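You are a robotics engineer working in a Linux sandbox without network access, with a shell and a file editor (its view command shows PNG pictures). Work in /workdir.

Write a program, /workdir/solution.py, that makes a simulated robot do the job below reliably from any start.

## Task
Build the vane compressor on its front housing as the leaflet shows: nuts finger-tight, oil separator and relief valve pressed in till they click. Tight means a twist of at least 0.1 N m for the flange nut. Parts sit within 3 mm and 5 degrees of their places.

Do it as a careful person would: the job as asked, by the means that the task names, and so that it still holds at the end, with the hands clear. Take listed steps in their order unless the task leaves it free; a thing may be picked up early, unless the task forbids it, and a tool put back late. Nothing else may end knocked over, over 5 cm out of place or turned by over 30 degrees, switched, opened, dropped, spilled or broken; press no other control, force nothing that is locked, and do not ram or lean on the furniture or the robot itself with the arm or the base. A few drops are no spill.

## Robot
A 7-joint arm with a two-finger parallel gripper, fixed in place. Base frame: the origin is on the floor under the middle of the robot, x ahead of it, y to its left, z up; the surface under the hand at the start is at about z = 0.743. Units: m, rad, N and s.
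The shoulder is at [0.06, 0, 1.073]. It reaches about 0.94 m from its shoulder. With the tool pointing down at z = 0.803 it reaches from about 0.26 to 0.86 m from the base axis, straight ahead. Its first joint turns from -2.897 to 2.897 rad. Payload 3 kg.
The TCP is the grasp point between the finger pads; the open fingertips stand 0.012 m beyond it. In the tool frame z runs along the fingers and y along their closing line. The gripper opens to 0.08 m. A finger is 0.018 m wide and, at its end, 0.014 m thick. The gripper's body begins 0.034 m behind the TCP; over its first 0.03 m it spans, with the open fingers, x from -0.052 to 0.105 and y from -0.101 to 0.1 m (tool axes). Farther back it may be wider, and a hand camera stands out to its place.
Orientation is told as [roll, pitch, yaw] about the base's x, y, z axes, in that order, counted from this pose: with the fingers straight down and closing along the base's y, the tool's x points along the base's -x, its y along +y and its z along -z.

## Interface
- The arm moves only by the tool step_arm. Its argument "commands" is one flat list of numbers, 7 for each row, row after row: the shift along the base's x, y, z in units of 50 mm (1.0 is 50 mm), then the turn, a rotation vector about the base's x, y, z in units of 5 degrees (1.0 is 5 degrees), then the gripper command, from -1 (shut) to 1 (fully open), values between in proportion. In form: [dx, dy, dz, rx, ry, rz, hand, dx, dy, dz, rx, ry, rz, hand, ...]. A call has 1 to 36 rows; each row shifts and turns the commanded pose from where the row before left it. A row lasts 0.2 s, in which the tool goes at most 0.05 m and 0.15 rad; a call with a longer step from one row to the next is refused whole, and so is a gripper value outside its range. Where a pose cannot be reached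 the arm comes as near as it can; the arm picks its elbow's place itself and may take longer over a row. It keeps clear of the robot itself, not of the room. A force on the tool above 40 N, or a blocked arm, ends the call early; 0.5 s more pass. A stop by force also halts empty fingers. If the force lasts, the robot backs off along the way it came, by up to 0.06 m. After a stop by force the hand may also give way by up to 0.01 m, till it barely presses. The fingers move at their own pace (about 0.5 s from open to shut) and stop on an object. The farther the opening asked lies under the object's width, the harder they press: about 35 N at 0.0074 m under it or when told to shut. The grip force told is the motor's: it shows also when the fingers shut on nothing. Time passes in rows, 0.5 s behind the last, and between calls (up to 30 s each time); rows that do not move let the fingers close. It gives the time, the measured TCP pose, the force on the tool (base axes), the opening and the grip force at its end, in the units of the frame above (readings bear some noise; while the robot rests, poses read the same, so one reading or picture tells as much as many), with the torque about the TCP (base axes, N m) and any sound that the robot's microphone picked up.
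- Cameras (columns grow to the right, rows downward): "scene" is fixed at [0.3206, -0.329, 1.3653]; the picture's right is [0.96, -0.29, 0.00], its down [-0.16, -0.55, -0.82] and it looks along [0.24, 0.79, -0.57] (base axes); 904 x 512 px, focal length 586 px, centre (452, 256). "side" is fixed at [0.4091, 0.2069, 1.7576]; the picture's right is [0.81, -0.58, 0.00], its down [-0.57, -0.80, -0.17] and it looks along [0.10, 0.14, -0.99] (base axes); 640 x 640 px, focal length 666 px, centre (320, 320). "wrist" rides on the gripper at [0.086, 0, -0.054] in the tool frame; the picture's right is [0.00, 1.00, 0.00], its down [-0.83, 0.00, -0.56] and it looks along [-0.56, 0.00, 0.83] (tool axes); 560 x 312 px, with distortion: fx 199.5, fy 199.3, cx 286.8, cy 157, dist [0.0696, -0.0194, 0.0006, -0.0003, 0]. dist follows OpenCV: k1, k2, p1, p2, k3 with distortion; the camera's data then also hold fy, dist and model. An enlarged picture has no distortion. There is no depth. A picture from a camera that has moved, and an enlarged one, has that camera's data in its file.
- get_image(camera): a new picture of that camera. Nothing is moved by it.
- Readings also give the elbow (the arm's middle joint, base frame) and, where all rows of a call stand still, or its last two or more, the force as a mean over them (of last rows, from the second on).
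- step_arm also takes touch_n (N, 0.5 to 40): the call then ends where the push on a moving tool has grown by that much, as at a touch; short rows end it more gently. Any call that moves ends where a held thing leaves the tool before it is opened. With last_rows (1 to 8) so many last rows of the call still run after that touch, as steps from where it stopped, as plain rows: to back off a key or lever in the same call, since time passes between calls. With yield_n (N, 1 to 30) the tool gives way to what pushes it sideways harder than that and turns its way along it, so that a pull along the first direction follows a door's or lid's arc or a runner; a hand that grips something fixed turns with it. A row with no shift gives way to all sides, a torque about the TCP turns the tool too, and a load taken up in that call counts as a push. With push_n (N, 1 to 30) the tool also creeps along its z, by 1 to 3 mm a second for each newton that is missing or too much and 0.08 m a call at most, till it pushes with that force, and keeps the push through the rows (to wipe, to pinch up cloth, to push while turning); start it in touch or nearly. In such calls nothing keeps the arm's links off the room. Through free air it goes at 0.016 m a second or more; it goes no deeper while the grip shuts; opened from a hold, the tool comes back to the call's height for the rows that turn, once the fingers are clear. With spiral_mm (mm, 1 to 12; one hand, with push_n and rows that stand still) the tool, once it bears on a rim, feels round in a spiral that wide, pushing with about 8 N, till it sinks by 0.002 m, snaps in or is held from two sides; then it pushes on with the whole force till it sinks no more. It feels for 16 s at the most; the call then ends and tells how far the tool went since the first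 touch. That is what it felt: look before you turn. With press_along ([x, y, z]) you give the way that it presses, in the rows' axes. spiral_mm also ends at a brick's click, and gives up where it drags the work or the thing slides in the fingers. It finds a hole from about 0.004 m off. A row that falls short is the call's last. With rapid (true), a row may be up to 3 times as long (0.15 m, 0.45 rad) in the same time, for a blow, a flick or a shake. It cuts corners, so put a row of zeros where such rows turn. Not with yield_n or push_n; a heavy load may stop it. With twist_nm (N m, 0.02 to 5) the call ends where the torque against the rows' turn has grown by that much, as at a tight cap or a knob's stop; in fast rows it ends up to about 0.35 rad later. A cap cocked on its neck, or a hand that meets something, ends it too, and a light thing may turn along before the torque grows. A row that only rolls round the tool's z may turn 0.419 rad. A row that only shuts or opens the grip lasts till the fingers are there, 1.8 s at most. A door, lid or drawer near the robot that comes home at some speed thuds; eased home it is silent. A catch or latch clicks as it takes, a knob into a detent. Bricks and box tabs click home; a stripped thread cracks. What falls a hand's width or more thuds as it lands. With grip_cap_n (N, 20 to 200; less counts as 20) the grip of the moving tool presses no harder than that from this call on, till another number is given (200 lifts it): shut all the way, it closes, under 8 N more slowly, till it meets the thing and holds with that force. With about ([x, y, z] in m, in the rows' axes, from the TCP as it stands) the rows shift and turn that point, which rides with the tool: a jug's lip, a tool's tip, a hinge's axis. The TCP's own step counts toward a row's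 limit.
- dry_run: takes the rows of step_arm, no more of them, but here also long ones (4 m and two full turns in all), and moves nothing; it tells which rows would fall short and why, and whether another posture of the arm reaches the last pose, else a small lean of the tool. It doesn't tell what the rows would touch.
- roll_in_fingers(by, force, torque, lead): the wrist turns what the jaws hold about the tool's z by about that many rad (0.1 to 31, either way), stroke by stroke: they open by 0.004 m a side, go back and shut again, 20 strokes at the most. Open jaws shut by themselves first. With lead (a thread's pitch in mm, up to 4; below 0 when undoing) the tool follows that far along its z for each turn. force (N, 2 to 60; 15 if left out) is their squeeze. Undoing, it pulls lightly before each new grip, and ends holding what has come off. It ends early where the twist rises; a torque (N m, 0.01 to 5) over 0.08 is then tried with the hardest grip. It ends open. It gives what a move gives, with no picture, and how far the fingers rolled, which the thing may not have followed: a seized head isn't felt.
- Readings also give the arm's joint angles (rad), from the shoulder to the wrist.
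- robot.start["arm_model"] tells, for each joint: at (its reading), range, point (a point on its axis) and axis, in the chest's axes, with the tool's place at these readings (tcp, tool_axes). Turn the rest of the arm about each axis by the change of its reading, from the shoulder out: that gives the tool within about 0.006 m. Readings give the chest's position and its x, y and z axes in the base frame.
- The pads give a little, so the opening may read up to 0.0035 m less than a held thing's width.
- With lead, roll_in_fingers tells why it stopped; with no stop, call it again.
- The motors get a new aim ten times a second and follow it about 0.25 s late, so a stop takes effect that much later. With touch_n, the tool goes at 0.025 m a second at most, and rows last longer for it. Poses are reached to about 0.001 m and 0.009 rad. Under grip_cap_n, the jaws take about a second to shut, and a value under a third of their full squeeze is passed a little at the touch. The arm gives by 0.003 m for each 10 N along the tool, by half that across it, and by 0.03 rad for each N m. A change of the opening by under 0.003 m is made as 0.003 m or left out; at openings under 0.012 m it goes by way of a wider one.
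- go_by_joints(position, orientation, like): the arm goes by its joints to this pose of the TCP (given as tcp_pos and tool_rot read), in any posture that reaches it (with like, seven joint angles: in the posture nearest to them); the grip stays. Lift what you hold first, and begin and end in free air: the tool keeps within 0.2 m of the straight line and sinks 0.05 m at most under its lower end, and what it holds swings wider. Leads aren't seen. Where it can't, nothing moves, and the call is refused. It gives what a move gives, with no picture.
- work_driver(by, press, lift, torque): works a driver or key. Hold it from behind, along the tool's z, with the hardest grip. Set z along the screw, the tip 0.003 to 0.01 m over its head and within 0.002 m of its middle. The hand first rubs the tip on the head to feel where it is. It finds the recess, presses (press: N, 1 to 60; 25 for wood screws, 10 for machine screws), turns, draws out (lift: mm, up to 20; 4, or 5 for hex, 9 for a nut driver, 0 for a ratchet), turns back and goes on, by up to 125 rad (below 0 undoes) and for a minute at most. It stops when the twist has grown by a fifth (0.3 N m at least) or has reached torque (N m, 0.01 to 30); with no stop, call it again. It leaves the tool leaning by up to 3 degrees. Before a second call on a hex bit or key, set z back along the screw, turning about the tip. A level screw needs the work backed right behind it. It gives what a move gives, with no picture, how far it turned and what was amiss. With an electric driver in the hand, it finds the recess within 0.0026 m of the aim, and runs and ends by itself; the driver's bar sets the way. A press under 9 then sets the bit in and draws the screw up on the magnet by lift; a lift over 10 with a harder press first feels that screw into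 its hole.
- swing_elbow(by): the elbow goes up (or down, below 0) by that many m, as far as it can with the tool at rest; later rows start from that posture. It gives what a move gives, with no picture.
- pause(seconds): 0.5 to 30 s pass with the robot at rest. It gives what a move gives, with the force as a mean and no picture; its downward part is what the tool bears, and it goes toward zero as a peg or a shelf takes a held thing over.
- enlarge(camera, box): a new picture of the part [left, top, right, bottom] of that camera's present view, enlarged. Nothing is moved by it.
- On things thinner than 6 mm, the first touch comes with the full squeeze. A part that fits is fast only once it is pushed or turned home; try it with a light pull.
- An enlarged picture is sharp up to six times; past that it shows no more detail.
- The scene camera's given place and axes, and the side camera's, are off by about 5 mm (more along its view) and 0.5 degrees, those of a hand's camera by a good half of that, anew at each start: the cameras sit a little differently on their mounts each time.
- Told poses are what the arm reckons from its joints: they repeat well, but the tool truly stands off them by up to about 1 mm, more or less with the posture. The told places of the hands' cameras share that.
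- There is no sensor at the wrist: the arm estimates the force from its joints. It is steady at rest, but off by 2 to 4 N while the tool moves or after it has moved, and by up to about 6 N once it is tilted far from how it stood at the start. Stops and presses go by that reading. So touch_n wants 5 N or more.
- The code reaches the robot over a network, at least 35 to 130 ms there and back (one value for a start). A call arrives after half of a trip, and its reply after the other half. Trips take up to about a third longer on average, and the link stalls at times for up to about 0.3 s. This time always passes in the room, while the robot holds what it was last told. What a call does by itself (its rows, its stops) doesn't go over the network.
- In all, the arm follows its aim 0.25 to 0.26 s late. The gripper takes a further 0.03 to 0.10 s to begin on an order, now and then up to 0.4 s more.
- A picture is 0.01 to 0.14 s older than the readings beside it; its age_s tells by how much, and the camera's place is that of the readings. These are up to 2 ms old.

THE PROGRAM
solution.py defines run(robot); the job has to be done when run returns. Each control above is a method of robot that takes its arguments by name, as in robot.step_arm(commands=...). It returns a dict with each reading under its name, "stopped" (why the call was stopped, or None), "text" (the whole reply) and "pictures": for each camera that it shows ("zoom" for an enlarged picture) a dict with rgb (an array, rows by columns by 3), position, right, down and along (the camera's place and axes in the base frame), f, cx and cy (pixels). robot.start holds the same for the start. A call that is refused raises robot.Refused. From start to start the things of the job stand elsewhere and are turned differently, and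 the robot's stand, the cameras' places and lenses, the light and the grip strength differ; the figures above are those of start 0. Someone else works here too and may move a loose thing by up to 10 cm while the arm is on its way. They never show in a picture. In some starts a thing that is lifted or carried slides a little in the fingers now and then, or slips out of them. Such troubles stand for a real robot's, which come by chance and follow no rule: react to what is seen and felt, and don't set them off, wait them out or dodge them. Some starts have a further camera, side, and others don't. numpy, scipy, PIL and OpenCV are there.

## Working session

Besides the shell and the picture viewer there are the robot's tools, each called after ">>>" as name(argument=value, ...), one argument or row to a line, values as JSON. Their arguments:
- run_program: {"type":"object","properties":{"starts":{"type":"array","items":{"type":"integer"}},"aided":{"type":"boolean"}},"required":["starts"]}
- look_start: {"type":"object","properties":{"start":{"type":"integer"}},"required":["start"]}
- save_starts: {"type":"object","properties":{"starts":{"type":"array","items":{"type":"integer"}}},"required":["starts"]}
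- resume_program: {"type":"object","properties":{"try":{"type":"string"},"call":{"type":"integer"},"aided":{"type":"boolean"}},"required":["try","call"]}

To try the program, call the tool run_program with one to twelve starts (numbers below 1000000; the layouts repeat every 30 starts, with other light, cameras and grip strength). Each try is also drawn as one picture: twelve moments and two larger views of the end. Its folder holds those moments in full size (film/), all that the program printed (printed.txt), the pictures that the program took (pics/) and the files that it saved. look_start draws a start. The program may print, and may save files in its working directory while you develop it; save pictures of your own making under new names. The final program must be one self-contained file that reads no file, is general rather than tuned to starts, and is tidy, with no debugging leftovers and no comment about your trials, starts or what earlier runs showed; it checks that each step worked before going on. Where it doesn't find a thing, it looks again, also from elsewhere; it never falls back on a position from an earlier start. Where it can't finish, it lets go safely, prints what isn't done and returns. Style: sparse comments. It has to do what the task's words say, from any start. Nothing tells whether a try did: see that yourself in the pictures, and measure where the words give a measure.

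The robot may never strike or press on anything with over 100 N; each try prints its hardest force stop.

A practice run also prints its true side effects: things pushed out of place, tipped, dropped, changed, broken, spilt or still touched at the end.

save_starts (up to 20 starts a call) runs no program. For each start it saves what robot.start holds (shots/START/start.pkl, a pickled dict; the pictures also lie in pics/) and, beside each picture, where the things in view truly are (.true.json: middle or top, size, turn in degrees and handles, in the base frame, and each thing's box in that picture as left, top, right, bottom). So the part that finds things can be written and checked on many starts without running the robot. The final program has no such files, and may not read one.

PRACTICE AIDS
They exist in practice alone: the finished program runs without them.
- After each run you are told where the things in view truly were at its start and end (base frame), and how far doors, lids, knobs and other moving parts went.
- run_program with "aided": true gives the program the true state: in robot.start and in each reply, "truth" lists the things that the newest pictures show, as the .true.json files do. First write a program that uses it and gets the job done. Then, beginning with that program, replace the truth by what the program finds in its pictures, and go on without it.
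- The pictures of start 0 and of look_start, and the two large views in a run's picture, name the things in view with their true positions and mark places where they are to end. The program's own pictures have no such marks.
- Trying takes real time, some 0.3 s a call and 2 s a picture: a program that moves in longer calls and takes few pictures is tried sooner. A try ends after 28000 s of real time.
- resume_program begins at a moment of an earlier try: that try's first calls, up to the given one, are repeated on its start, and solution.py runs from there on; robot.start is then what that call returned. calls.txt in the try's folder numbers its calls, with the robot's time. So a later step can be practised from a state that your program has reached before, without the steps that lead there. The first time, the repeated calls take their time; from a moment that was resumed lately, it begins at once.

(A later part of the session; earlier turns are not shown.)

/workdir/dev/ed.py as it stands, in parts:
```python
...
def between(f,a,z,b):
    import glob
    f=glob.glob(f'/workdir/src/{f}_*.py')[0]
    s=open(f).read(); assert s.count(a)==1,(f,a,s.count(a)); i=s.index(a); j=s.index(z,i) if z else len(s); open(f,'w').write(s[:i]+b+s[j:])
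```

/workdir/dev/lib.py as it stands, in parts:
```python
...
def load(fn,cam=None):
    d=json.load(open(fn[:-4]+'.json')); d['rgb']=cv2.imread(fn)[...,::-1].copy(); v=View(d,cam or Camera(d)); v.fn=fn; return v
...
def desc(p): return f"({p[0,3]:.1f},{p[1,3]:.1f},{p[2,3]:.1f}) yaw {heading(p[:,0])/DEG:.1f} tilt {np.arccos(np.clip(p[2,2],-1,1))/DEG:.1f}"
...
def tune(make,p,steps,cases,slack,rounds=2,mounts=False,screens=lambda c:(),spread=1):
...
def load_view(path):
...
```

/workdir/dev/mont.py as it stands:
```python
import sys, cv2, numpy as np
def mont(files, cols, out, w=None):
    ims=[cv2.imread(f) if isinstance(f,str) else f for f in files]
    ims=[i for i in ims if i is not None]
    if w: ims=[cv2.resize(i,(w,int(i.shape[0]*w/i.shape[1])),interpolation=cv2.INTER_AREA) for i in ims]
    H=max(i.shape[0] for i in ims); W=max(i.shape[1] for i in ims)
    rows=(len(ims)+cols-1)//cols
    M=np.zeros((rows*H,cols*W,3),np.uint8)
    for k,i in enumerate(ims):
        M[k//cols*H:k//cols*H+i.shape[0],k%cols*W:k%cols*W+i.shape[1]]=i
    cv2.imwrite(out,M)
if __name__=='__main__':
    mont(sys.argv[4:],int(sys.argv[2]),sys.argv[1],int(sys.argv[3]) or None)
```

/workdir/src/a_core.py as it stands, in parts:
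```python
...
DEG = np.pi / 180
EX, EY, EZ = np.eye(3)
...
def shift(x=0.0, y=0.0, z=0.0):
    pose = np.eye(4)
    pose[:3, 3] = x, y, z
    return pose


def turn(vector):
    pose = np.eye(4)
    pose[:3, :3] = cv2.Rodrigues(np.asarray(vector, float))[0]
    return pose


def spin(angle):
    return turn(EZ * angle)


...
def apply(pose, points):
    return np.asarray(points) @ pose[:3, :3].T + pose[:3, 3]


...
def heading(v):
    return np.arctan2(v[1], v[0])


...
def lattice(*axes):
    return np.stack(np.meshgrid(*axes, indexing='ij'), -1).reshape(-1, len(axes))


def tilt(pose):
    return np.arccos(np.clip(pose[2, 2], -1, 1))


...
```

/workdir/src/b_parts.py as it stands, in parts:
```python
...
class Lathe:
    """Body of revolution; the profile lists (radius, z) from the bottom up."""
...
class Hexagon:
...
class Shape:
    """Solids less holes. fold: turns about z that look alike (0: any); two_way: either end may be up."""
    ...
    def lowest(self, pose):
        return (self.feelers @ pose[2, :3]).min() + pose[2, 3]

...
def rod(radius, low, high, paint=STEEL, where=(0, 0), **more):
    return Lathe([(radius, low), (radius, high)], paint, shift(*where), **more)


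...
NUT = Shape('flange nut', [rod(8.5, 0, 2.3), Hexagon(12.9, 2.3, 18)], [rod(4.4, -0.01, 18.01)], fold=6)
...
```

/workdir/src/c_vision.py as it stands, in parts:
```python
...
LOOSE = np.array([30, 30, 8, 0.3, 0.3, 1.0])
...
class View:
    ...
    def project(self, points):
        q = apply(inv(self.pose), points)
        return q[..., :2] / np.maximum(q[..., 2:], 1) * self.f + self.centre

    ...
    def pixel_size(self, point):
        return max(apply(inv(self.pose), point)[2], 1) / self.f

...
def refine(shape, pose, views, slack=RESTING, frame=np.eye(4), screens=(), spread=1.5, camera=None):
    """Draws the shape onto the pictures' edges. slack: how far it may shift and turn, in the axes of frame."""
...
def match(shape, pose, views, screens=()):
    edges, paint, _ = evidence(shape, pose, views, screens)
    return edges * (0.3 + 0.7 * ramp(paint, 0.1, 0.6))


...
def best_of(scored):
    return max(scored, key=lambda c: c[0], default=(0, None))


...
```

```bash
cd /workdir && python3 dev/brief.py 024 1100
```

```text
## 024_start0

0 bearing @133s#73: plan1.37 chk0.82 v001 in1.3/2.5 g0.62/14.6 pr0.0 g0.72/0.0
1 cylinder @184s#106: plan0.44 chk0.79 v005 in61.6/61.4 g0.75/0.0
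2 rotor @214s#123: plan0.16 chk0.72 v008 in0.4/40.0 eased39.5 g0.75/0.0
3 vane @255s#152: plan1.16 chk0.76 v011 in16.2/15.0 pr0.5 g0.59/0.0 idx71
4 vane @310s#184: plan1.26 chk0.72 v014 in15.9/15.0 pr0.7 g0.58/0.0 idx76
5 vane @367s#214: plan0.76 chk0.74 v017 in15.3/15.0 pr0.8 g0.61/0.0 idx74
6 vane @418s#245: plan2.12/lean20 chk0.7/1.3mm v020 in8.6/7.0 pr0.5 g0.59/0.0 idx72
7 vane @480s#281: plan2.39/lean20 chk0.64/1.0mm v023 {heard thud} !THE VANE SLIPPED OUT OF THE FINGERS v024 cf0.91(162.2,68.0,-42.0)t90.0 cf0.81(162.2,67.9,-42.0)t90.0 plan6.07*Spot chk0.72 v027 in-3.3/-4.0 v029 cf0.95(168.9,-208.0,-60.0)t90.0 cf0.83(168.9,-208.0,-60.0)t90.0 plan4.69*Seat/lean45 chk0.91 v032 in7.3/7.0 plan0.72 chk0.78 v034 in15.4/15.0 pr1.3 g0.55/0.0 idx72
8 sleeve @642s#375: plan1.1/lean10 chk0.8 v037 {heard thud} !THE VALVE SLEEVE SLIPPED OUT OF THE FINGERS v038 cf0.8(-126.5,-38.0,-55.5)t90.0 cf0.62(-126.3,-37.8,-55.5)t90.0 plan0.88/lean10 chk0.82 v041 in15.3/15.0 g0.55/0.0
9 sleeve @705s#405: plan4.48/lean45 chk0.72 v044 in23.0/22.0 g0.64/0.0
10 plate @737s#429: plan0.46 chk0.8 v047 !THE END PLATE SLIPPED OUT OF THE FINGERS v048 cf0.84(-178.7,86.5,-62.0)t0.0 cf0.83(-178.8,86.7,-62.0)t0.0 plan0.47 chk0.81 v051 in25.9/26.0 g0.72/0.0
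11 bearing @795s#459: plan0.46 chk0.78 v054 in0.9/2.5 g0.64/14.6 pr0.2 g0.72/0.0
12 nut @909s#486: plan0.52 chk0.74 v058 hand0.50(0.0,0.2,0.6)0.0deg in-0.8/1.5 turn-1.8/13.0 turn-2.0/13.5 g0.59/0.0
13 nut @1044s#529: plan0.7 chk0.76 v061 hand0.49(0.0,-0.2,-0.8)0.0deg in-1.0/1.5 turn-1.8/13.0 turn-2.0/13.8 g0.58/0.0
14 nut @1172s#572: plan0.51 chk0.75 v064 in-0.8/1.5 turn-1.8/13.0 turn-2.0/13.8 g0.62/0.0
15 nut @1290s#616: plan0.51 chk0.77 v067 in-0.2/1.5 turn-1.8/13.0 turn-2.0/13.8 g0.55/0.0 g0.59/0.0 turn-5.2/13.3 g0.64/0.0 g0.6/0.0 turn-5.2/13.0 g0.56/0.0 g0.59/0.0 turn-5.2/13.3 g0.63/0.0 g0.61/0.0 turn-5.2/13.3 g0.56/0.0
16 valve @1480s#699: plan0.52 chk0.73 v078 in1.4/8.0 {heard snap} g0.7/0.0 pr-0.3 g0.69/0.0
17 separator @1626s#729: plan0.26 chk0.76 v082 in6.5/8.0 {heard snap} g0.72/0.0 pr-0.2 g0.68/0.0 !THE COMPRESSOR IS BUILT. {END 1757s}
## 024_start11

0 bearing @136s#75: plan1.51*Spot/lean20 chk0.82 v001 in0.2/0.0 v003 cf0.77(150.7,-249.5,-62.0)t0.0 cf0.73(150.6,-249.5,-62.0)t0.0 plan1.32 chk0.82 v006 in1.1/2.5 g0.55/14.1 pr-0.2 g0.69/0.0
1 cylinder @220s#131: plan0.48 chk0.75 v010 in60.9/61.4 g0.71/0.0
2 rotor @249s#148: plan0.67/lean10 chk0.7 v013 in40.0/40.0 g0.7/0.0
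3 vane @273s#169: plan1.33 chk0.71 v016 in15.7/15.0 pr0.4 g0.49/0.0 idx72
4 vane @324s#198: plan1.26 chk0.68 v019 in16.4/15.0 pr0.5 g0.63/0.0 idx72
5 vane @373s#225: plan1.26 chk0.72 v022 in16.0/15.0 pr1.1 g0.62/0.0 idx72
6 vane @419s#253: plan1.26 chk0.71 v025 in15.7/15.0 pr0.7 g0.57/0.0 idx73
7 vane @464s#281: plan0.76 chk0.66 v028 in16.1/15.0 pr0.8 g0.56/0.0 idx72
8 sleeve @510s#308: plan0.4 chk0.79 v031 hand0.63(0.0,-0.2,-11.7)0.0deg in22.6/22.0 g0.54/0.0
9 sleeve @549s#328: plan1.89/lean30 chk0.75 v035 in15.1/15.0 g0.69/0.0
10 plate @593s#351: plan0.55 chk0.81 v038 in18.5/18.0 g0.7/0.0
11 bearing @620s#370: plan0.44 chk0.81 v041 in0.8/2.5 g0.67/14.3 pr0.3 g0.69/0.0
12 nut @715s#401: plan0.48 chk0.78 v045 in-0.7/1.5 turn-2.0/13.3 g0.63/0.0
13 nut @829s#444: plan0.5 chk0.77 v048 !THE FLANGE NUT SLIPPED OUT OF THE FINGERS v049 cf0.6(-62.4,-135.7,-56.5)t94.6 cf0.6(-62.2,-137.4,-54.8)t91.0 plan0.54 chk0.78 v052 in0.2/1.5 turn-2.0/13.3 g0.57/0.0
14 nut @967s#500: plan1.41 chk0.79 v055 !THE FLANGE NUT HAS MOVED plan0.75*Spot chk0.8 v056 in0.2/0.0 v058 cf0.73(-149.5,-251.3,-62.0)t0.0 cf0.7(-149.5,-250.8,-62.0)t0.0 plan0.47 chk0.75 v061 in0.6/1.5 turn-2.0/13.0 g0.61/0.0
15 nut @1126s#567: dry plan5.64*Spot/lean13 chk0.59 v064 hand0.57(2.4,-0.5,-3.2)1.8deg in0.1/0.0 v066 cf0.66(-80.2,-220.9,-58.3)t95.2 cf0.58(-80.2,-222.2,-55.1)t94.4 plan6.7*Spot/lean33 chk0.64 v069 in0.9/0.0 v071 cf0.73(-65.9,-229.7,-55.5)t95.3 cf0.62(-65.9,-229.6,-55.5)t95.3 dry plan7.05*Spot/lean22 chk0.71/1.4mm v074 hand0.48(0.0,-0.3,1.3)0.0deg in0.3/0.0 v076 cf0.68(-77.0,-220.9,-58.4)t94.9 cf0.58(-76.7,-221.0,-58.4)t94.9 cf0.09(-61.1,-69.7,-52.0)t0.0 v080 v081 cf0.05(70.9,-0.5,-43.3)t97.0 cf0.67(-77.2,-220.6,-58.3)t95.4 cf0.56(-77.2,-220.6,-58.3)t95.4 cf0.09(-64.3,41.7,-37.6)t174.0 cf0.02(-100.6,207.7,-53.3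)t97.0 {off course [ 1.91 -2.35 -0.39] [-0. 0. -0.]} cf0.27(135.9,39.8,-38.9)t87.7 cf0.1(60.9,38.7,-34.0)t180.0 cf0.35(129.2,-97.5,-29.6)t86.6 cf0.29(129.9,-98.5,-29.0)t93.9 cf0.49(243.1,7.9,-31.2)t87.4 cf0.27(243.2,9.0,-31.2)t87.4 cf0.45(236.5,-104.4,-26.3)t94.1 cf0.25(236.4,-104.4,-26.3)t94.1 cf0.2(193.4,205.1,-53.3)t97.0 cf0.13(454.6,35.6,-44.0)t180.0 cf0.49(548.8,-53.5,-60.4)t86.0 cf0.36(548.8,-53.5,-60.4)t86.0 cf0.05(447.0,56.9,-62.0)t0.0 cf0.1(501.0,-123.5,-53.3)t97.0 cf
16 valve @1928s#1011: plan0.45 chk0.6/2.1mm v152 in2.3/8.0 {heard snap} g0.6/0.0 pr-1.5 g0.58/0.0
17 separator @2051s#1042: plan0.21 chk0.7/1.4mm v156 in7.2/8.0 {heard snap} g0.61/0.0 pr-1.4 g0.63/0.0 !THE COMPRESSOR IS BUILT. {END 2170s}
## 024_start3

0 bearing @144s#80: plan1.35*Spot/lean20 chk0.81 v001 in0.1/0.0 v003 cf0.73(-225.5,-269.2,-62.0)t0.0 cf0.73(-225.4,-269.1,-62.0)t0.0 plan2.06 chk0.77 v006 in1.4/2.5 g0.55/14.7 pr0.3 g0.66/0.0
1 cylinder @226s#141: plan0.45 chk0.82 v010 in61.9/61.4 g0.7/0.0
2 rotor @260s#159: plan0.53/lean10 chk0.72 v013 in39.0/40.0 g0.7/0.0
3 vane @288s#180: plan1.17 chk0.66 v016 in15.5/15.0 pr1.1 g0.6/0.0 idx71
4 vane @341s#213: plan1.26 chk0.68/1.1mm v019 in15.8/15.0 pr1.0 g0.61/0.0 idx72
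5 vane @388s#242: plan1.26 chk0.66 v022 in15.0/15.0 pr0.9 g0.74/0.0 idx76
6 vane @434s#272: plan1.27 chk0.67 v025 in16.1/15.0 pr0.7 g0.48/0.0 idx73
7 vane @486s#301: plan0.76 chk0.62 v028 in16.4/15.0 pr0.9 g0.59/0.0 idx73
8 sleeve @537s#329: plan1.19/lean10 chk0.81 v031 in16.2/15.0 g0.34/0.0 g0.45/0.0
9 sleeve @578s#352: plan1.39/lean20 chk0.78 v035 in16.3/15.0 g0.6/0.0
10 plate @646s#379: plan1.29/lean20 chk0.69 v038 in26.2/26.0 g0.71/0.0
11 bearing @679s#405: plan0.46 chk0.77 v041 in1.0/2.5 g0.62/14.6 pr0.5 g0.64/0.0
12 nut @808s#440: plan1.09 chk0.73 v045 in0.1/1.5 turn-2.0/13.7 g0.58/0.0
13 nut @929s#486: plan0.54 chk0.75 v048 in-0.5/1.5 turn-2.0/13.4 g0.57/0.0
14 nut @1050s#531: plan1.28 chk0.76 v051 in-0.4/1.5 turn-2.0/13.4 g0.59/0.0
15 nut @1184s#576: plan0.53 chk0.76 v054 in-0.7/1.5 turn-2.0/13.7 g0.57/0.0 g0.55/0.0 turn-5.4/13.7 g0.58/0.0 g0.49/0.0 turn-5.4/13.9 g0.58/0.0 g0.56/0.0 turn-5.4/13.7 g0.6/0.0 g0.47/0.0 turn-5.2/13.0 g0.57/0.0
16 valve @1399s#675: plan0.45 chk0.71 v065 in1.1/8.0 eased2.3 {heard snap} g0.65/0.0 pr0.1 g0.67/0.0
17 separator @1550s#715: plan0.66/lean10 chk0.77 v069 in4.4/4.0 g0.72/0.0 {heard snap} pr0.3 g0.73/0.0 dry !THE COMPRESSOR IS BUILT. {END 1670s}
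## 024_start9

0 bearing @149s#78: {drag [-43.57 -11.24 -0. ] 80 (-94.1,87.3,-25.8) yaw -76.7 tilt 19.7 0.74} {on top [ 1.32 2.46 -3.64] [ 0.2 -3.5 5.2]} {dragged [-36.18 25.76 -3.74] [ 2. -2.4 4.1] None} !THE NEEDLE BEARING LAY WHERE THE FINGERS CANNOT TAKE IT {off course [ 0.71 3.47 -0.52] [-0. -0. 0.]} v001 cf0.04(-20.9,23.1,-40.0)t90.0 cf0.77(-93.6,89.2,-62.0)t0.0 cf0.77(-93.5,89.3,-62.0)t0.0 plan2.45*Spot/lean20 chk0.65 v005 in0.2/0.0 v007 cf0.72(-99.5,-270.1,-62.0)t0.0 cf0.61(-99.6,-270.0,-62.0)t0.0 plan1.49 chk0.75 v010 in0.6/2.5 eased3.0 g0.5/12.9 pr0.1 g0.68/0.0
1 cylinder @292s#166: plan0.49 chk0.65 v014 in61.5/61.4 g0.68/0.0
2 rotor @331s#184: plan0.17 chk0.67 v017 in39.8/40.0 g0.61/0.0
3 vane @356s#201: plan1.17 chk0.68 v020 in15.6/15.0 pr0.9 g0.65/0.0 idx71
4 vane @401s#230: plan1.26 chk0.72 v023 in15.8/15.0 pr1.2 g0.69/0.0 idx71
5 vane @445s#259: plan1.26 chk0.71 v026 in16.0/15.0 pr0.7 g0.54/0.0 idx85
6 vane @494s#289: plan1.28 chk0.71 v030 in15.6/15.0 pr0.9 g0.59/0.0 idx79
7 vane @548s#319: plan0.77 chk0.68 v034 in16.1/15.0 pr0.7 g0.57/0.0 idx79
8 sleeve @604s#349: plan0.63 chk0.71 v038 in15.1/15.0 g0.32/0.0 g0.44/0.0
9 sleeve @638s#371: plan1.67/lean20 chk0.72 v042 in15.4/15.0 g0.4/0.0
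10 plate @675s#395: plan2.72*Spot/lean45 chk0.82 v045 hand0.74(-0.1,0.2,1.5)0.6deg in-0.5/0.0 v047 cf0.78(25.1,-250.1,-62.0)t0.0 cf0.78(25.2,-250.0,-62.0)t0.0 plan0.53 chk0.7 v050 in26.4/26.0 g0.63/0.0
11 bearing @750s#437: plan0.46 chk0.78 v053 {heard thud} !THE NEEDLE BEARING SLIPPED OUT OF THE FINGERS v054 cf0.74(-99.9,-274.8,-62.0)t0.0 cf0.64(-100.0,-274.6,-62.0)t0.0 plan0.44 chk0.75 v057 !THE NEEDLE BEARING SLIPPED OUT OF THE FINGERS v058 cf0.73(-99.8,-273.8,-62.0)t0.0 cf0.71(-99.8,-273.8,-62.0)t0.0 plan0.44 chk0.76 v061 in0.6/2.5 eased2.7 g0.58/13.0 pr0.6 g0.65/0.0
12 nut @914s#499: plan0.6 chk0.73 v065 hand0.53(0.0,-0.2,-1.4)0.0deg in-2.0/1.5 turn-2.2/13.6 g0.51/0.0
13 nut @1045s#547: plan0.55 chk0.73 v068 in-0.6/1.5 turn-2.0/13.7 g0.51/0.0
14 nut @1168s#592: plan1.62 chk0.74 v071 {heard thud} !THE FLANGE NUT SLIPPED OUT OF THE FINGERS v072 cf0.02(61.2,11.4,-35.8)t110.5 cf0.23(174.7,10.0,-35.3)t110.1 v075 v076 plan0.79 chk0.72 v077 in-0.2/1.5 turn-2.0/13.6 g0.58/0.0
15 nut @1349s#665: v080 cf0.04(59.0,14.6,-27.7)t111.7 cf0.34(156.8,-108.3,-26.6)t107.5 cf0.19(156.8,-108.3,-26.6)t107.5 v084 cf0.11(-62.2,-43.9,-43.3)t97.0 v086 cf0.02(76.0,-51.6,-43.3)t97.0 cf0.15(46.1,-64.8,-32.6)t89.9 cf0.51(53.9,-252.4,-57.6)t88.7 cf0.51(53.7,-252.6,-57.6)t88.7 cf0.12(-61.5,44.7,-34.0)t180.0 cf0.14(-43.0,209.2,-53.0)t99.0 cf0.2(-72.8,206.4,-53.3)t97.0 cf0.04(90.7,197.0,-53.3)t97.0 cf0.44(169.1,191.0,-48.6)t85.5 cf0.24(167.4,182.2,-48.6)t85.5 cf0.21(51.3,52.3,-46.9)t87.0 cf0.18(143.0,-119.7,-36.8)t92.3 cf0.25(270.7,-126.4,-36.1)t88.4 cf0.47(251.5,-103.0,-28.8)t85.5 cf0.25(251.5,-102.9,-28.8)t85.5 cf0.55(273.8,29.0,-35.3)t97.0 cf0.25(273.8,28.3,-35.3)t97.0 cf0.46(273.5,3.9,-38.2)t94.6 cf0.28(273.5,4.0,-38.2)t94.6 {off course [-2.19 2.2 0.2 ] [ 0. 0. -0.]} cf0.1(455.6,32.3,-32.9)t176.6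 cf0.48(549.3,-51.7,-63.9)t86.5 cf0.3(549.3,-51.8,-63.9)t86.5 cf0.38(500.0,-161.6,-53.3)t97.0 cf0.22(500.0,-161.4,-53.3)t97.0 cf0.06(504.6,-116.1,-53.3)t97.0 cf0.15(-130.8,-445.0,-53.2)t99.2 cf0.55(53.2,-249.9,-63.1)t79.5 cf0.43(53.2,-249.9,-63.1)t79.5 cf0.03(5.7,-434.3,-53.6)t99.4 cf0
```

```bash
cd /workdir && python3 dev/brief.py 024_start11 5000 | grep '^15 nut' | cut -c1100-; echo; python3 dev/brief.py 024_start9 5000 | grep '^15 nut' | cut -c1100- | sed 's/cf0\.[0-3][^ ]* //g'; cat dev/show.sh; dev/show.sh 024_start11 'v0(49|50|51|52|6[4-9]|7[0-8])' 4 400
```

```text
f0.07(-138.0,-440.7,-53.3)t97.0 cf0.04(-55.9,-17.3,-43.3)t97.0 cf0.03(218.9,-434.5,-52.3)t92.6 cf0.03(238.2,-434.7,-53.3)t97.0 cf0.04(70.9,-62.4,-34.0)t180.0 cf0.09(66.5,66.5,-50.8)t113.0 cf0.04(366.1,153.9,-53.3)t97.0 {off course [ 2.78 -1.13 -0.29] [-0. -0. 0.]} cf0.4(248.9,-114.9,-17.3)t106.6 cf0.24(248.9,-114.9,-17.3)t106.6 cf0.35(374.6,-58.0,-57.8)t89.7 cf0.19(374.6,-57.9,-57.8)t89.7 cf0.06(382.8,-464.1,-53.3)t97.0 cf0.07(-120.1,224.6,-53.3)t97.0 cf0.47(-192.2,228.4,-29.5)t95.5 cf0.44(-192.1,228.6,-29.5)t95.5 cf0.67(29.5,265.1,-48.2)t99.6 cf0.39(29.8,265.0,-48.2)t99.6 cf0.03(46.6,65.8,-43.3)t97.0 cf0.03(27.7,-49.1,-43.3)t97.0 cf0.38(136.2,-120.8,-43.9)t73.7 cf0.22(136.8,-120.8,-43.9)t73.7 cf0.37(132.8,-17.2,-41.0)t86.4 cf0.22(132.8,-16.3,-41.0)t86.4 cf0.5(128.3,237.9,-53.3)t97.0 cf0.43(128.0,233.3,-47.7)t93.6 !THE FLANGE NUT LAY WHERE THE FINGERS CANNOT TAKE IT v126 cf0.68(-77.1,-221.0,-58.1)t95.0 cf0.6(-76.5,-221.2,-58.1)t95.0 cf0.09(-61.5,-69.7,-52.0)t0.0 v130 v131 !THE FLANGE NUT LAY WHERE THE FINGERS CANNOT TAKE IT v132 cf0.67(-77.4,-222.6,-53.3)t97.0 cf0.56(-77.5,-222.1,-53.3)t97.0 plan3.76*Spot/lean32 chk0.44/1.4mm v135 hand0.68(-0.7,0.1,-1.9)5.5deg in0.6/0.0 v138 cf0.74(-76.3,-224.7,-62.0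)t0.0 cf0.65(-76.2,-224.7,-62.0)t0.0 plan0.49 chk0.73 v141 hand0.54(0.0,0.0,-2.5)0.0deg in0.7/1.5 turn-2.0/13.3 g0.59/0.0 g0.51/0.0 turn-5.2/13.0 g0.57/0.0 g0.57/0.0 turn-5.2/13.0 g0.52/0.0 g0.58/0.0 turn-5.2/13.3 g0.57/0.0 g0.54/0.0 turn-5.2/13.0 g0.56/0.0

0.03(244.8,-434.4,-53.3)t97.0 cf0.48(143.1,-99.8,-28.8)t87.5 {off course [-3.21 1.58 -0. ] [-0. -0. -0.]} !STOPPED: NO FLANGE NUT IS IN SIGHT dry !NOT FITTED: FLANGE NUT, RELIEF VALVE, OIL SEPARATOR {END 1767s}
#!/bin/bash
# show.sh DIR PATTERN [cols] [width]
cd /workdir; python3 dev/mont.py /tmp/m.png ${3:-4} ${4:-400} $(find runs/$1* -name 'v*.jpg' | grep -E "$2" | sort)
```

View /tmp/m.png

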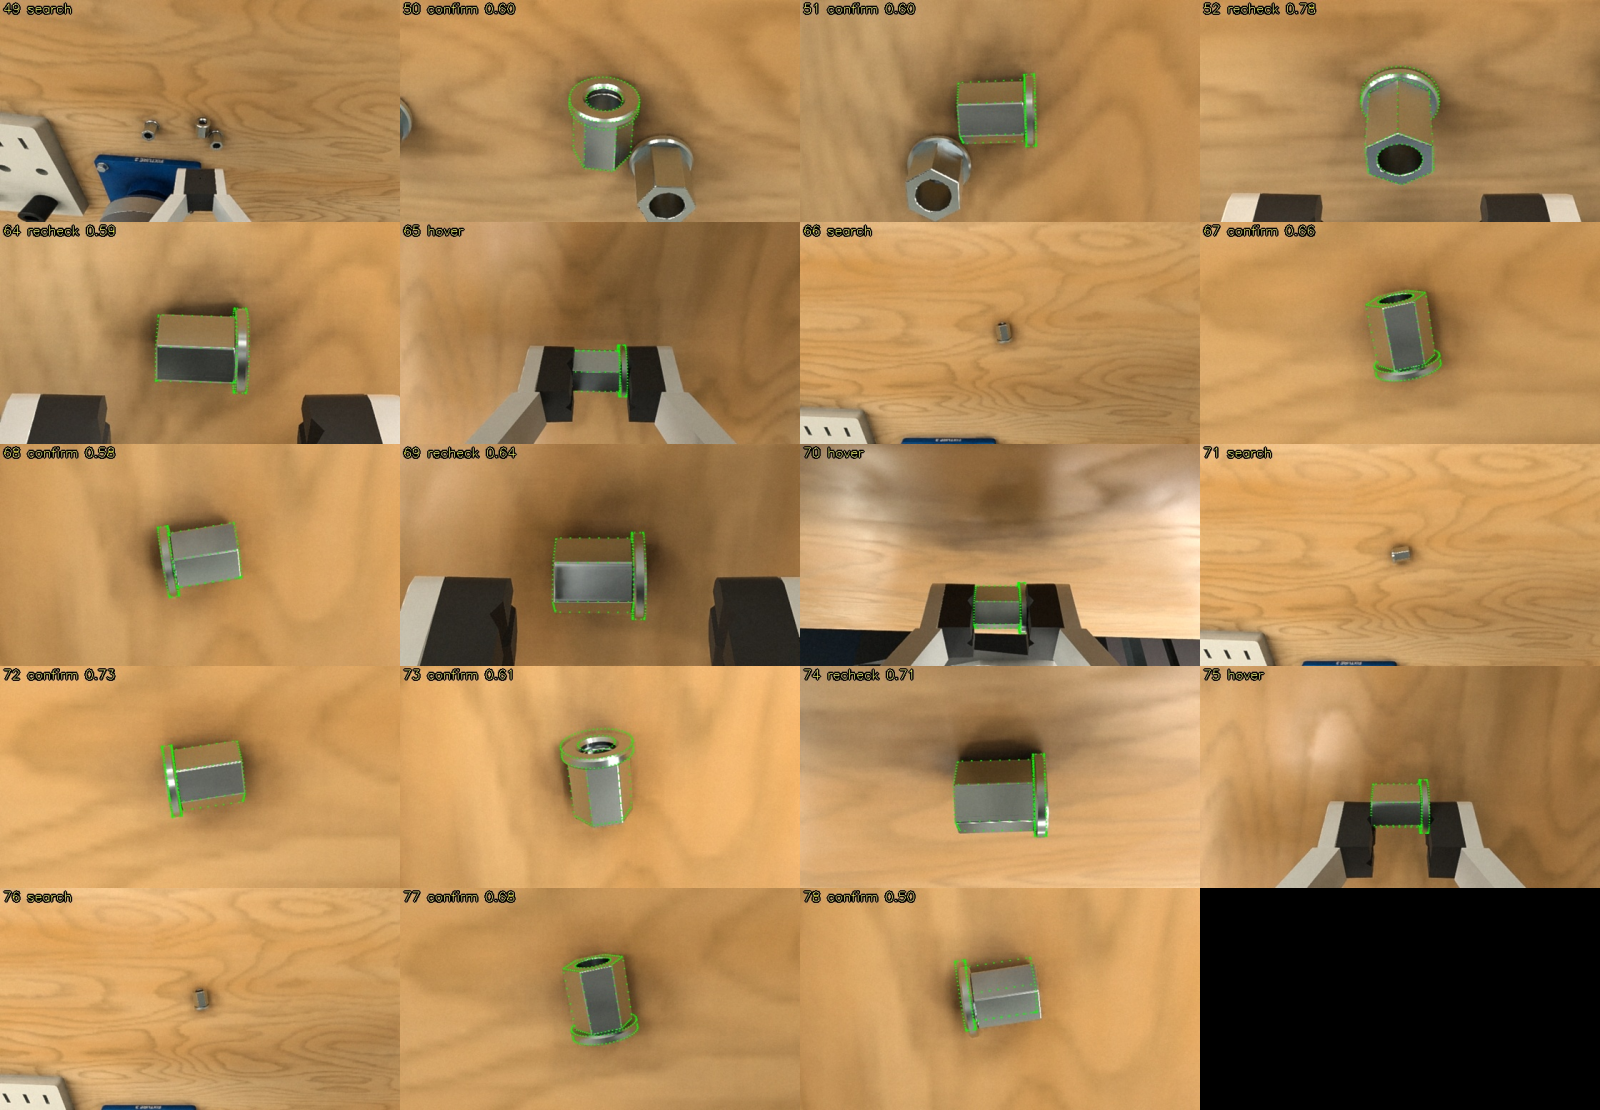

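```bash
cd /workdir/dev && cat > t21.py <<'EOF'
from lib import *
R='/workdir/runs/024_start11/'
def V(n, R=R): return load_view(glob.glob(R+f'v{n:03d}_*.pkl')[0])
ims=[]
for n in (51,64,69,74,73,52):
    v,items,screens=V(n)
    c=v.project(apply(items[0][1],NUT.middle)); s=1/v.pixel_size(apply(items[0][1],NUT.middle)); h=int(14*s)
    im=np.clip(v.rgb[...,::-1],0,255).astype(np.uint8)[int(c[1])-h:int(c[1])+h,int(c[0])-h:int(c[0])+h]
    ims.append(cv2.resize(im,(420,420),interpolation=cv2.INTER_CUBIC))
cv2.imwrite('/tmp/m.png',np.vstack([np.hstack(ims[:3]),np.hstack(ims[3:])]))
EOF
python3 t21.py; grep -n "confirm" /workdir/runs/024_start11/printed.txt | sed -n 3,14p
```

```text
36:[180s #102]   confirm needle bearing [0.72 0.72 0.73 0.73] (150.6,-249.5,-62.0) yaw 6.4 tilt 0.0
37:        < v005_confirm
349:[845s #454]   confirm flange nut [0.44 0.43 0.6  0.56] (-62.4,-135.7,-56.5) yaw -169.5 tilt 94.6
350:        < v050_confirm
351:[848s #456]   confirm flange nut [0.4  0.38 0.43 0.6 ] (-62.2,-137.4,-54.8) yaw -173.8 tilt 91.0
352:        < v051_confirm
397:[1005s #522]   confirm flange nut [0.68 0.67 0.73 0.73] (-149.5,-251.3,-62.0) yaw 58.6 tilt 0.0
398:        < v059_confirm
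399:[1008s #524]   confirm flange nut [0.65 0.65 0.7  0.7 ] (-149.5,-250.8,-62.0) yaw 58.3 tilt 0.0
400:        < v060_confirm
444:[1180s #597]   confirm flange nut [0.49 0.46 0.66 0.66] (-80.2,-220.9,-58.3) yaw 17.5 tilt 95.2
445:        < v067_confirm
```

View /tmp/m.png

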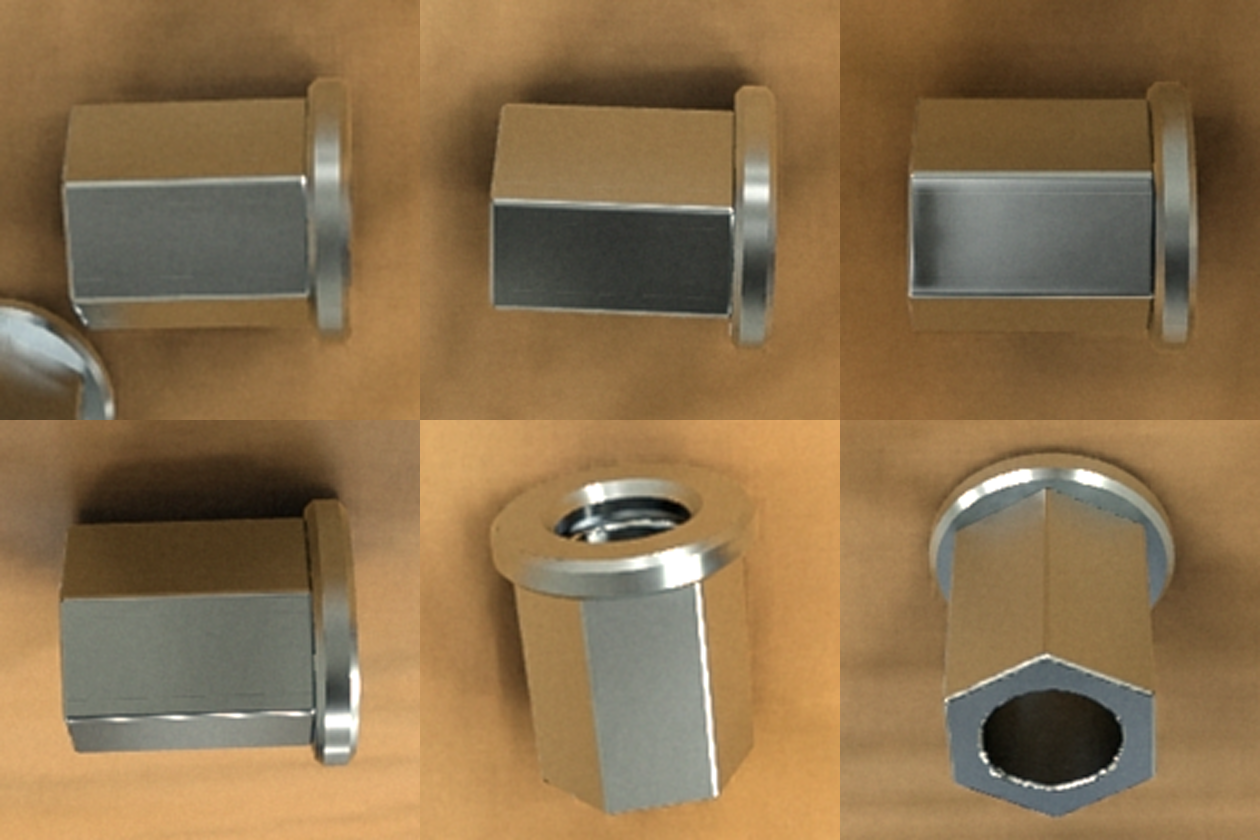

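```bash
cd /workdir/dev && cat > t21.py <<'EOF'
from lib import *
R='/workdir/runs/024_start11/'
def V(n, R=R): return load_view(glob.glob(R+f'v{n:03d}_*.pkl')[0])
table=pickle.load(open(R+'ck00.pkl','rb'))['table']
def make(r,c,h,L,fl,hole,z0): return Shape('flange nut', [Lathe([(r-c,z0),(r,z0+c),(r,h-c),(r-c,h)]), Hexagon(fl, h, L)], [rod(hole, z0-0.01, L+.01)], fold=6)
p=dict(r=8.45,c=.45,h=2.4,L=17.9,fl=12.9,hole=4.4,z0=0.0)
s=make(**p)
cases=[]
for ns in ((50,51,64),(67,68,69),(72,73,74),(77,78,127,128,133,134),(59,60,61),(139,140,141)):
    vs=[V(n)[0] for n in ns]; pose=V(ns[1])[1][0][1]
    if tilt(pose)>1:
        st=spin(heading(pose[:3,2]))@turn(EY*97*DEG)@spin(30*DEG); mid=apply(pose,NUT.middle)
        st=shift(*(mid-apply(st,NUT.middle))*[1,1,0]+EZ*(table-s.lowest(st)))@st
        fits=[refine(s,shift(x,y)@st,vs,spread=1.5) for x,y in lattice([-2,0,2],[-2,0,2])]
        pose=best_of((match(s,q,vs),q) for q in fits)[1]
    a=match(s,pose,vs); q=refine(s,pose,vs,LOOSE,spread=1)
    print(desc(shift(z=-table)@pose),round(a,2),desc(shift(z=-table)@q),round(match(s,q,vs),2), between(pose,q)@pose[:3,:3]/DEG)
    cases.append([q,vs])
p=tune(make,p,dict(r=.1,c=.08,h=.1,L=.1,fl=.1,hole=.1,z0=.1),cases,LOOSE,3)
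for c in cases: print(desc(shift(z=-table)@c[0]), match(make(**p),c[0],c[1]), make(**p).lowest(c[0])-table)
EOF
python3 t21.py
```

```text
(482.6,375.0,8.6) yaw 139.3 tilt 97.0 0.47 (482.4,375.8,7.5) yaw 131.2 tilt 93.5 0.59 [-1.1  -3.47  6.37]
(400.7,346.7,8.6) yaw -35.3 tilt 97.0 0.51 (401.2,346.2,6.9) yaw -43.3 tilt 93.8 0.64 [-1.23 -3.06  9.22]
(402.4,330.0,8.6) yaw -124.9 tilt 97.0 0.45 (402.1,330.4,7.4) yaw -132.2 tilt 93.3 0.64 [ 0.82 -4.6  -6.31]
(402.4,344.0,8.6) yaw -35.8 tilt 97.0 0.46 (403.0,343.7,7.0) yaw -42.0 tilt 95.0 0.57 [-0.56 -2.05  8.1 ]
(340.1,389.8,0.0) yaw 0.3 tilt 0.0 0.63 (340.1,390.0,-0.8) yaw 0.4 tilt 0.2 0.74 [ 0.2  -0.11  0.03]
(401.0,341.5,0.0) yaw 22.4 tilt 0.0 0.56 (401.1,341.5,-0.5) yaw 21.2 tilt 0.4 0.64 [ 0.27  0.27 -1.21]
   r 8.45 [0.97 2.52 4.49 6.85 8.01 7.53 5.06 2.31 0.  ]
   c 0.45 [2.08 3.58 5.69 7.65 8.05 7.07 4.79 2.3  0.  ]
   h 2.4 [0.   0.53 2.75 5.68 7.25 6.74 5.56 4.7  3.88]
   L 17.9 [2.51 3.36 3.92 4.59 4.9  4.37 2.79 1.1  0.  ]
   fl 12.8 [1.72 2.63 3.28 3.84 3.73 3.26 2.42 1.29 0.  ]
   hole 4.4 [0.35 0.51 0.9  1.15 1.19 0.97 0.62 0.35 0.  ]
   z0 -0.1 [1.07 2.73 4.81 6.34 6.17 4.84 3.02 1.33 0.  ]
{'r': 8.45, 'c': 0.45, 'h': 2.4, 'L': 17.9, 'fl': 12.8, 'hole': 4.4, 'z0': -0.1} 0.536
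{'r': 8.45, 'c': 0.49, 'h': 2.4, 'L': 17.9, 'fl': 12.8, 'hole': 4.4, 'z0': -0.15} 0.54
{'r': 8.48, 'c': 0.49, 'h': 2.4, 'L': 17.87, 'fl': 12.8, 'hole': 4.4, 'z0': -0.15} 0.54
(482.5,375.9,7.6) yaw 130.9 tilt 93.3 0.58764147851783 -1.0070889238213567
(401.1,346.1,6.9) yaw -43.8 tilt 93.4 0.664858967775739 -1.6955442359712833
(402.1,330.4,7.4) yaw -131.7 tilt 93.5 0.6369252023239707 -1.1235361395736163
(402.8,343.6,6.7) yaw -43.8 tilt 93.3 0.618903249816697 -1.8826305802851948
(340.1,390.1,-0.7) yaw 0.4 tilt 0.3 0.7422344451864011 -0.8989923979997911
(401.0,341.5,-0.5) yaw 21.2 tilt 0.6 0.6415151056887992 -0.7206268915493865
```

```bash
cd /workdir && grep -h "suspects" runs/024_start9/printed.txt | sed 's/ yaw [-0-9.]* tilt / t/g; s/[][()'"'"']//g' | cut -c1-150 | awk 'NF>3' | sed -n 4,22p; dev/show.sh 024_start9 'v0(72|75|76|80|84|86|89|90|40|41|44)_' 4 400
```

```text
764s #446   suspects 0.57, -99.9,-275.4,-62.0 t0.0
782s #460   suspects 0.57, -99.8,-274.9,-62.0 t0.0
1189s #604   suspects 0.56, 61.5,14.8,-43.3 t97.0, 0.35, 174.7,10.0,-35.3 t97.0
1356s #669   suspects 0.53, 60.8,19.4,-43.3 t97.0, 0.34, 154.8,-106.4,-35.3 t97.0, 0.34, 176.1,10.5,-35.3 t97.0
1372s #679   suspects 0.37, -58.3,-43.9,-43.3 t97.0
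1387s #684   suspects 0.74, 75.7,-51.0,-43.3 t97.0, 0.52, 48.3,-63.7,-43.3 t97.0
1401s #697   suspects 0.5, 52.3,-255.5,-53.3 t97.0
1412s #703   suspects 0.46, -64.1,40.9,-34.0 t180.0, 0.45, -64.1,40.8,-34.0 t180.0, 0.37, -70.7,50.1,-43.3 t97.0
1420s #707   suspects 0.51, -42.7,206.0,-53.3 t97.0, 0.34, -75.2,205.9,-53.3 t97.0
1440s #716   suspects 0.41, 86.4,193.5,-53.3 t97.0, 0.34, 171.5,194.1,-53.3 t97.0, 0.34, 145.0,36.9,-35.3 t97.0
1458s #728   suspects 0.44, 51.8,49.7,-43.3 t97.0, 0.39, 61.6,39.7,-34.0 t180.0, 0.38, 140.8,-95.8,-35.3 t97.0, 0.38, 144.6,24.8,-35.3 t97.0
1467s #734   suspects 0.42, 53.8,-237.5,-53.3 t97.0, 0.41, 140.5,-118.8,-35.3 t97.0, 0.39, 54.0,-254.1,-53.3 t97.0, 0.36, 49.1,-248.5,-44.0 t180.0
1472s #738   suspects 0.34, 270.6,-122.8,-35.3 t97.0
1479s #742   suspects 0.4, 252.0,-101.1,-35.3 t97.0, 0.34, 274.7,30.7,-35.3 t97.0
1498s #755   suspects 0.4, 274.3,17.2,-35.3 t97.0, 0.39, 273.8,0.2,-35.3 t97.0, 0.38, 274.5,22.9,-35.3 t97.0
1511s #765   suspects 0.45, 458.1,41.5,-44.0 t180.0, 0.44, 474.1,215.8,-53.3 t97.0, 0.43, 458.3,41.8,-44.0 t180.0, 0.39, 458.6,43.2,-62.0 t0.0
1519s #771   suspects 0.49, 546.9,-56.6,-53.3 t97.0, 0.46, 551.3,-49.6,-53.3 t97.0, 0.44, 448.3,46.8,-44.0 t180.0, 0.38, 436.7,57.2,-53.3 t97.0
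1529s #779   suspects 0.36, 499.7,-162.2,-53.3 t97.0, 0.35, 499.3,-115.2,-53.3 t97.0, 0.35, 499.5,-124.6,-53.3 t97.0
1548s #796   suspects 0.35, -131.1,-444.8,-53.3 t97.0, 0.34, -136.2,-440.1,-53.3 t97.0
```

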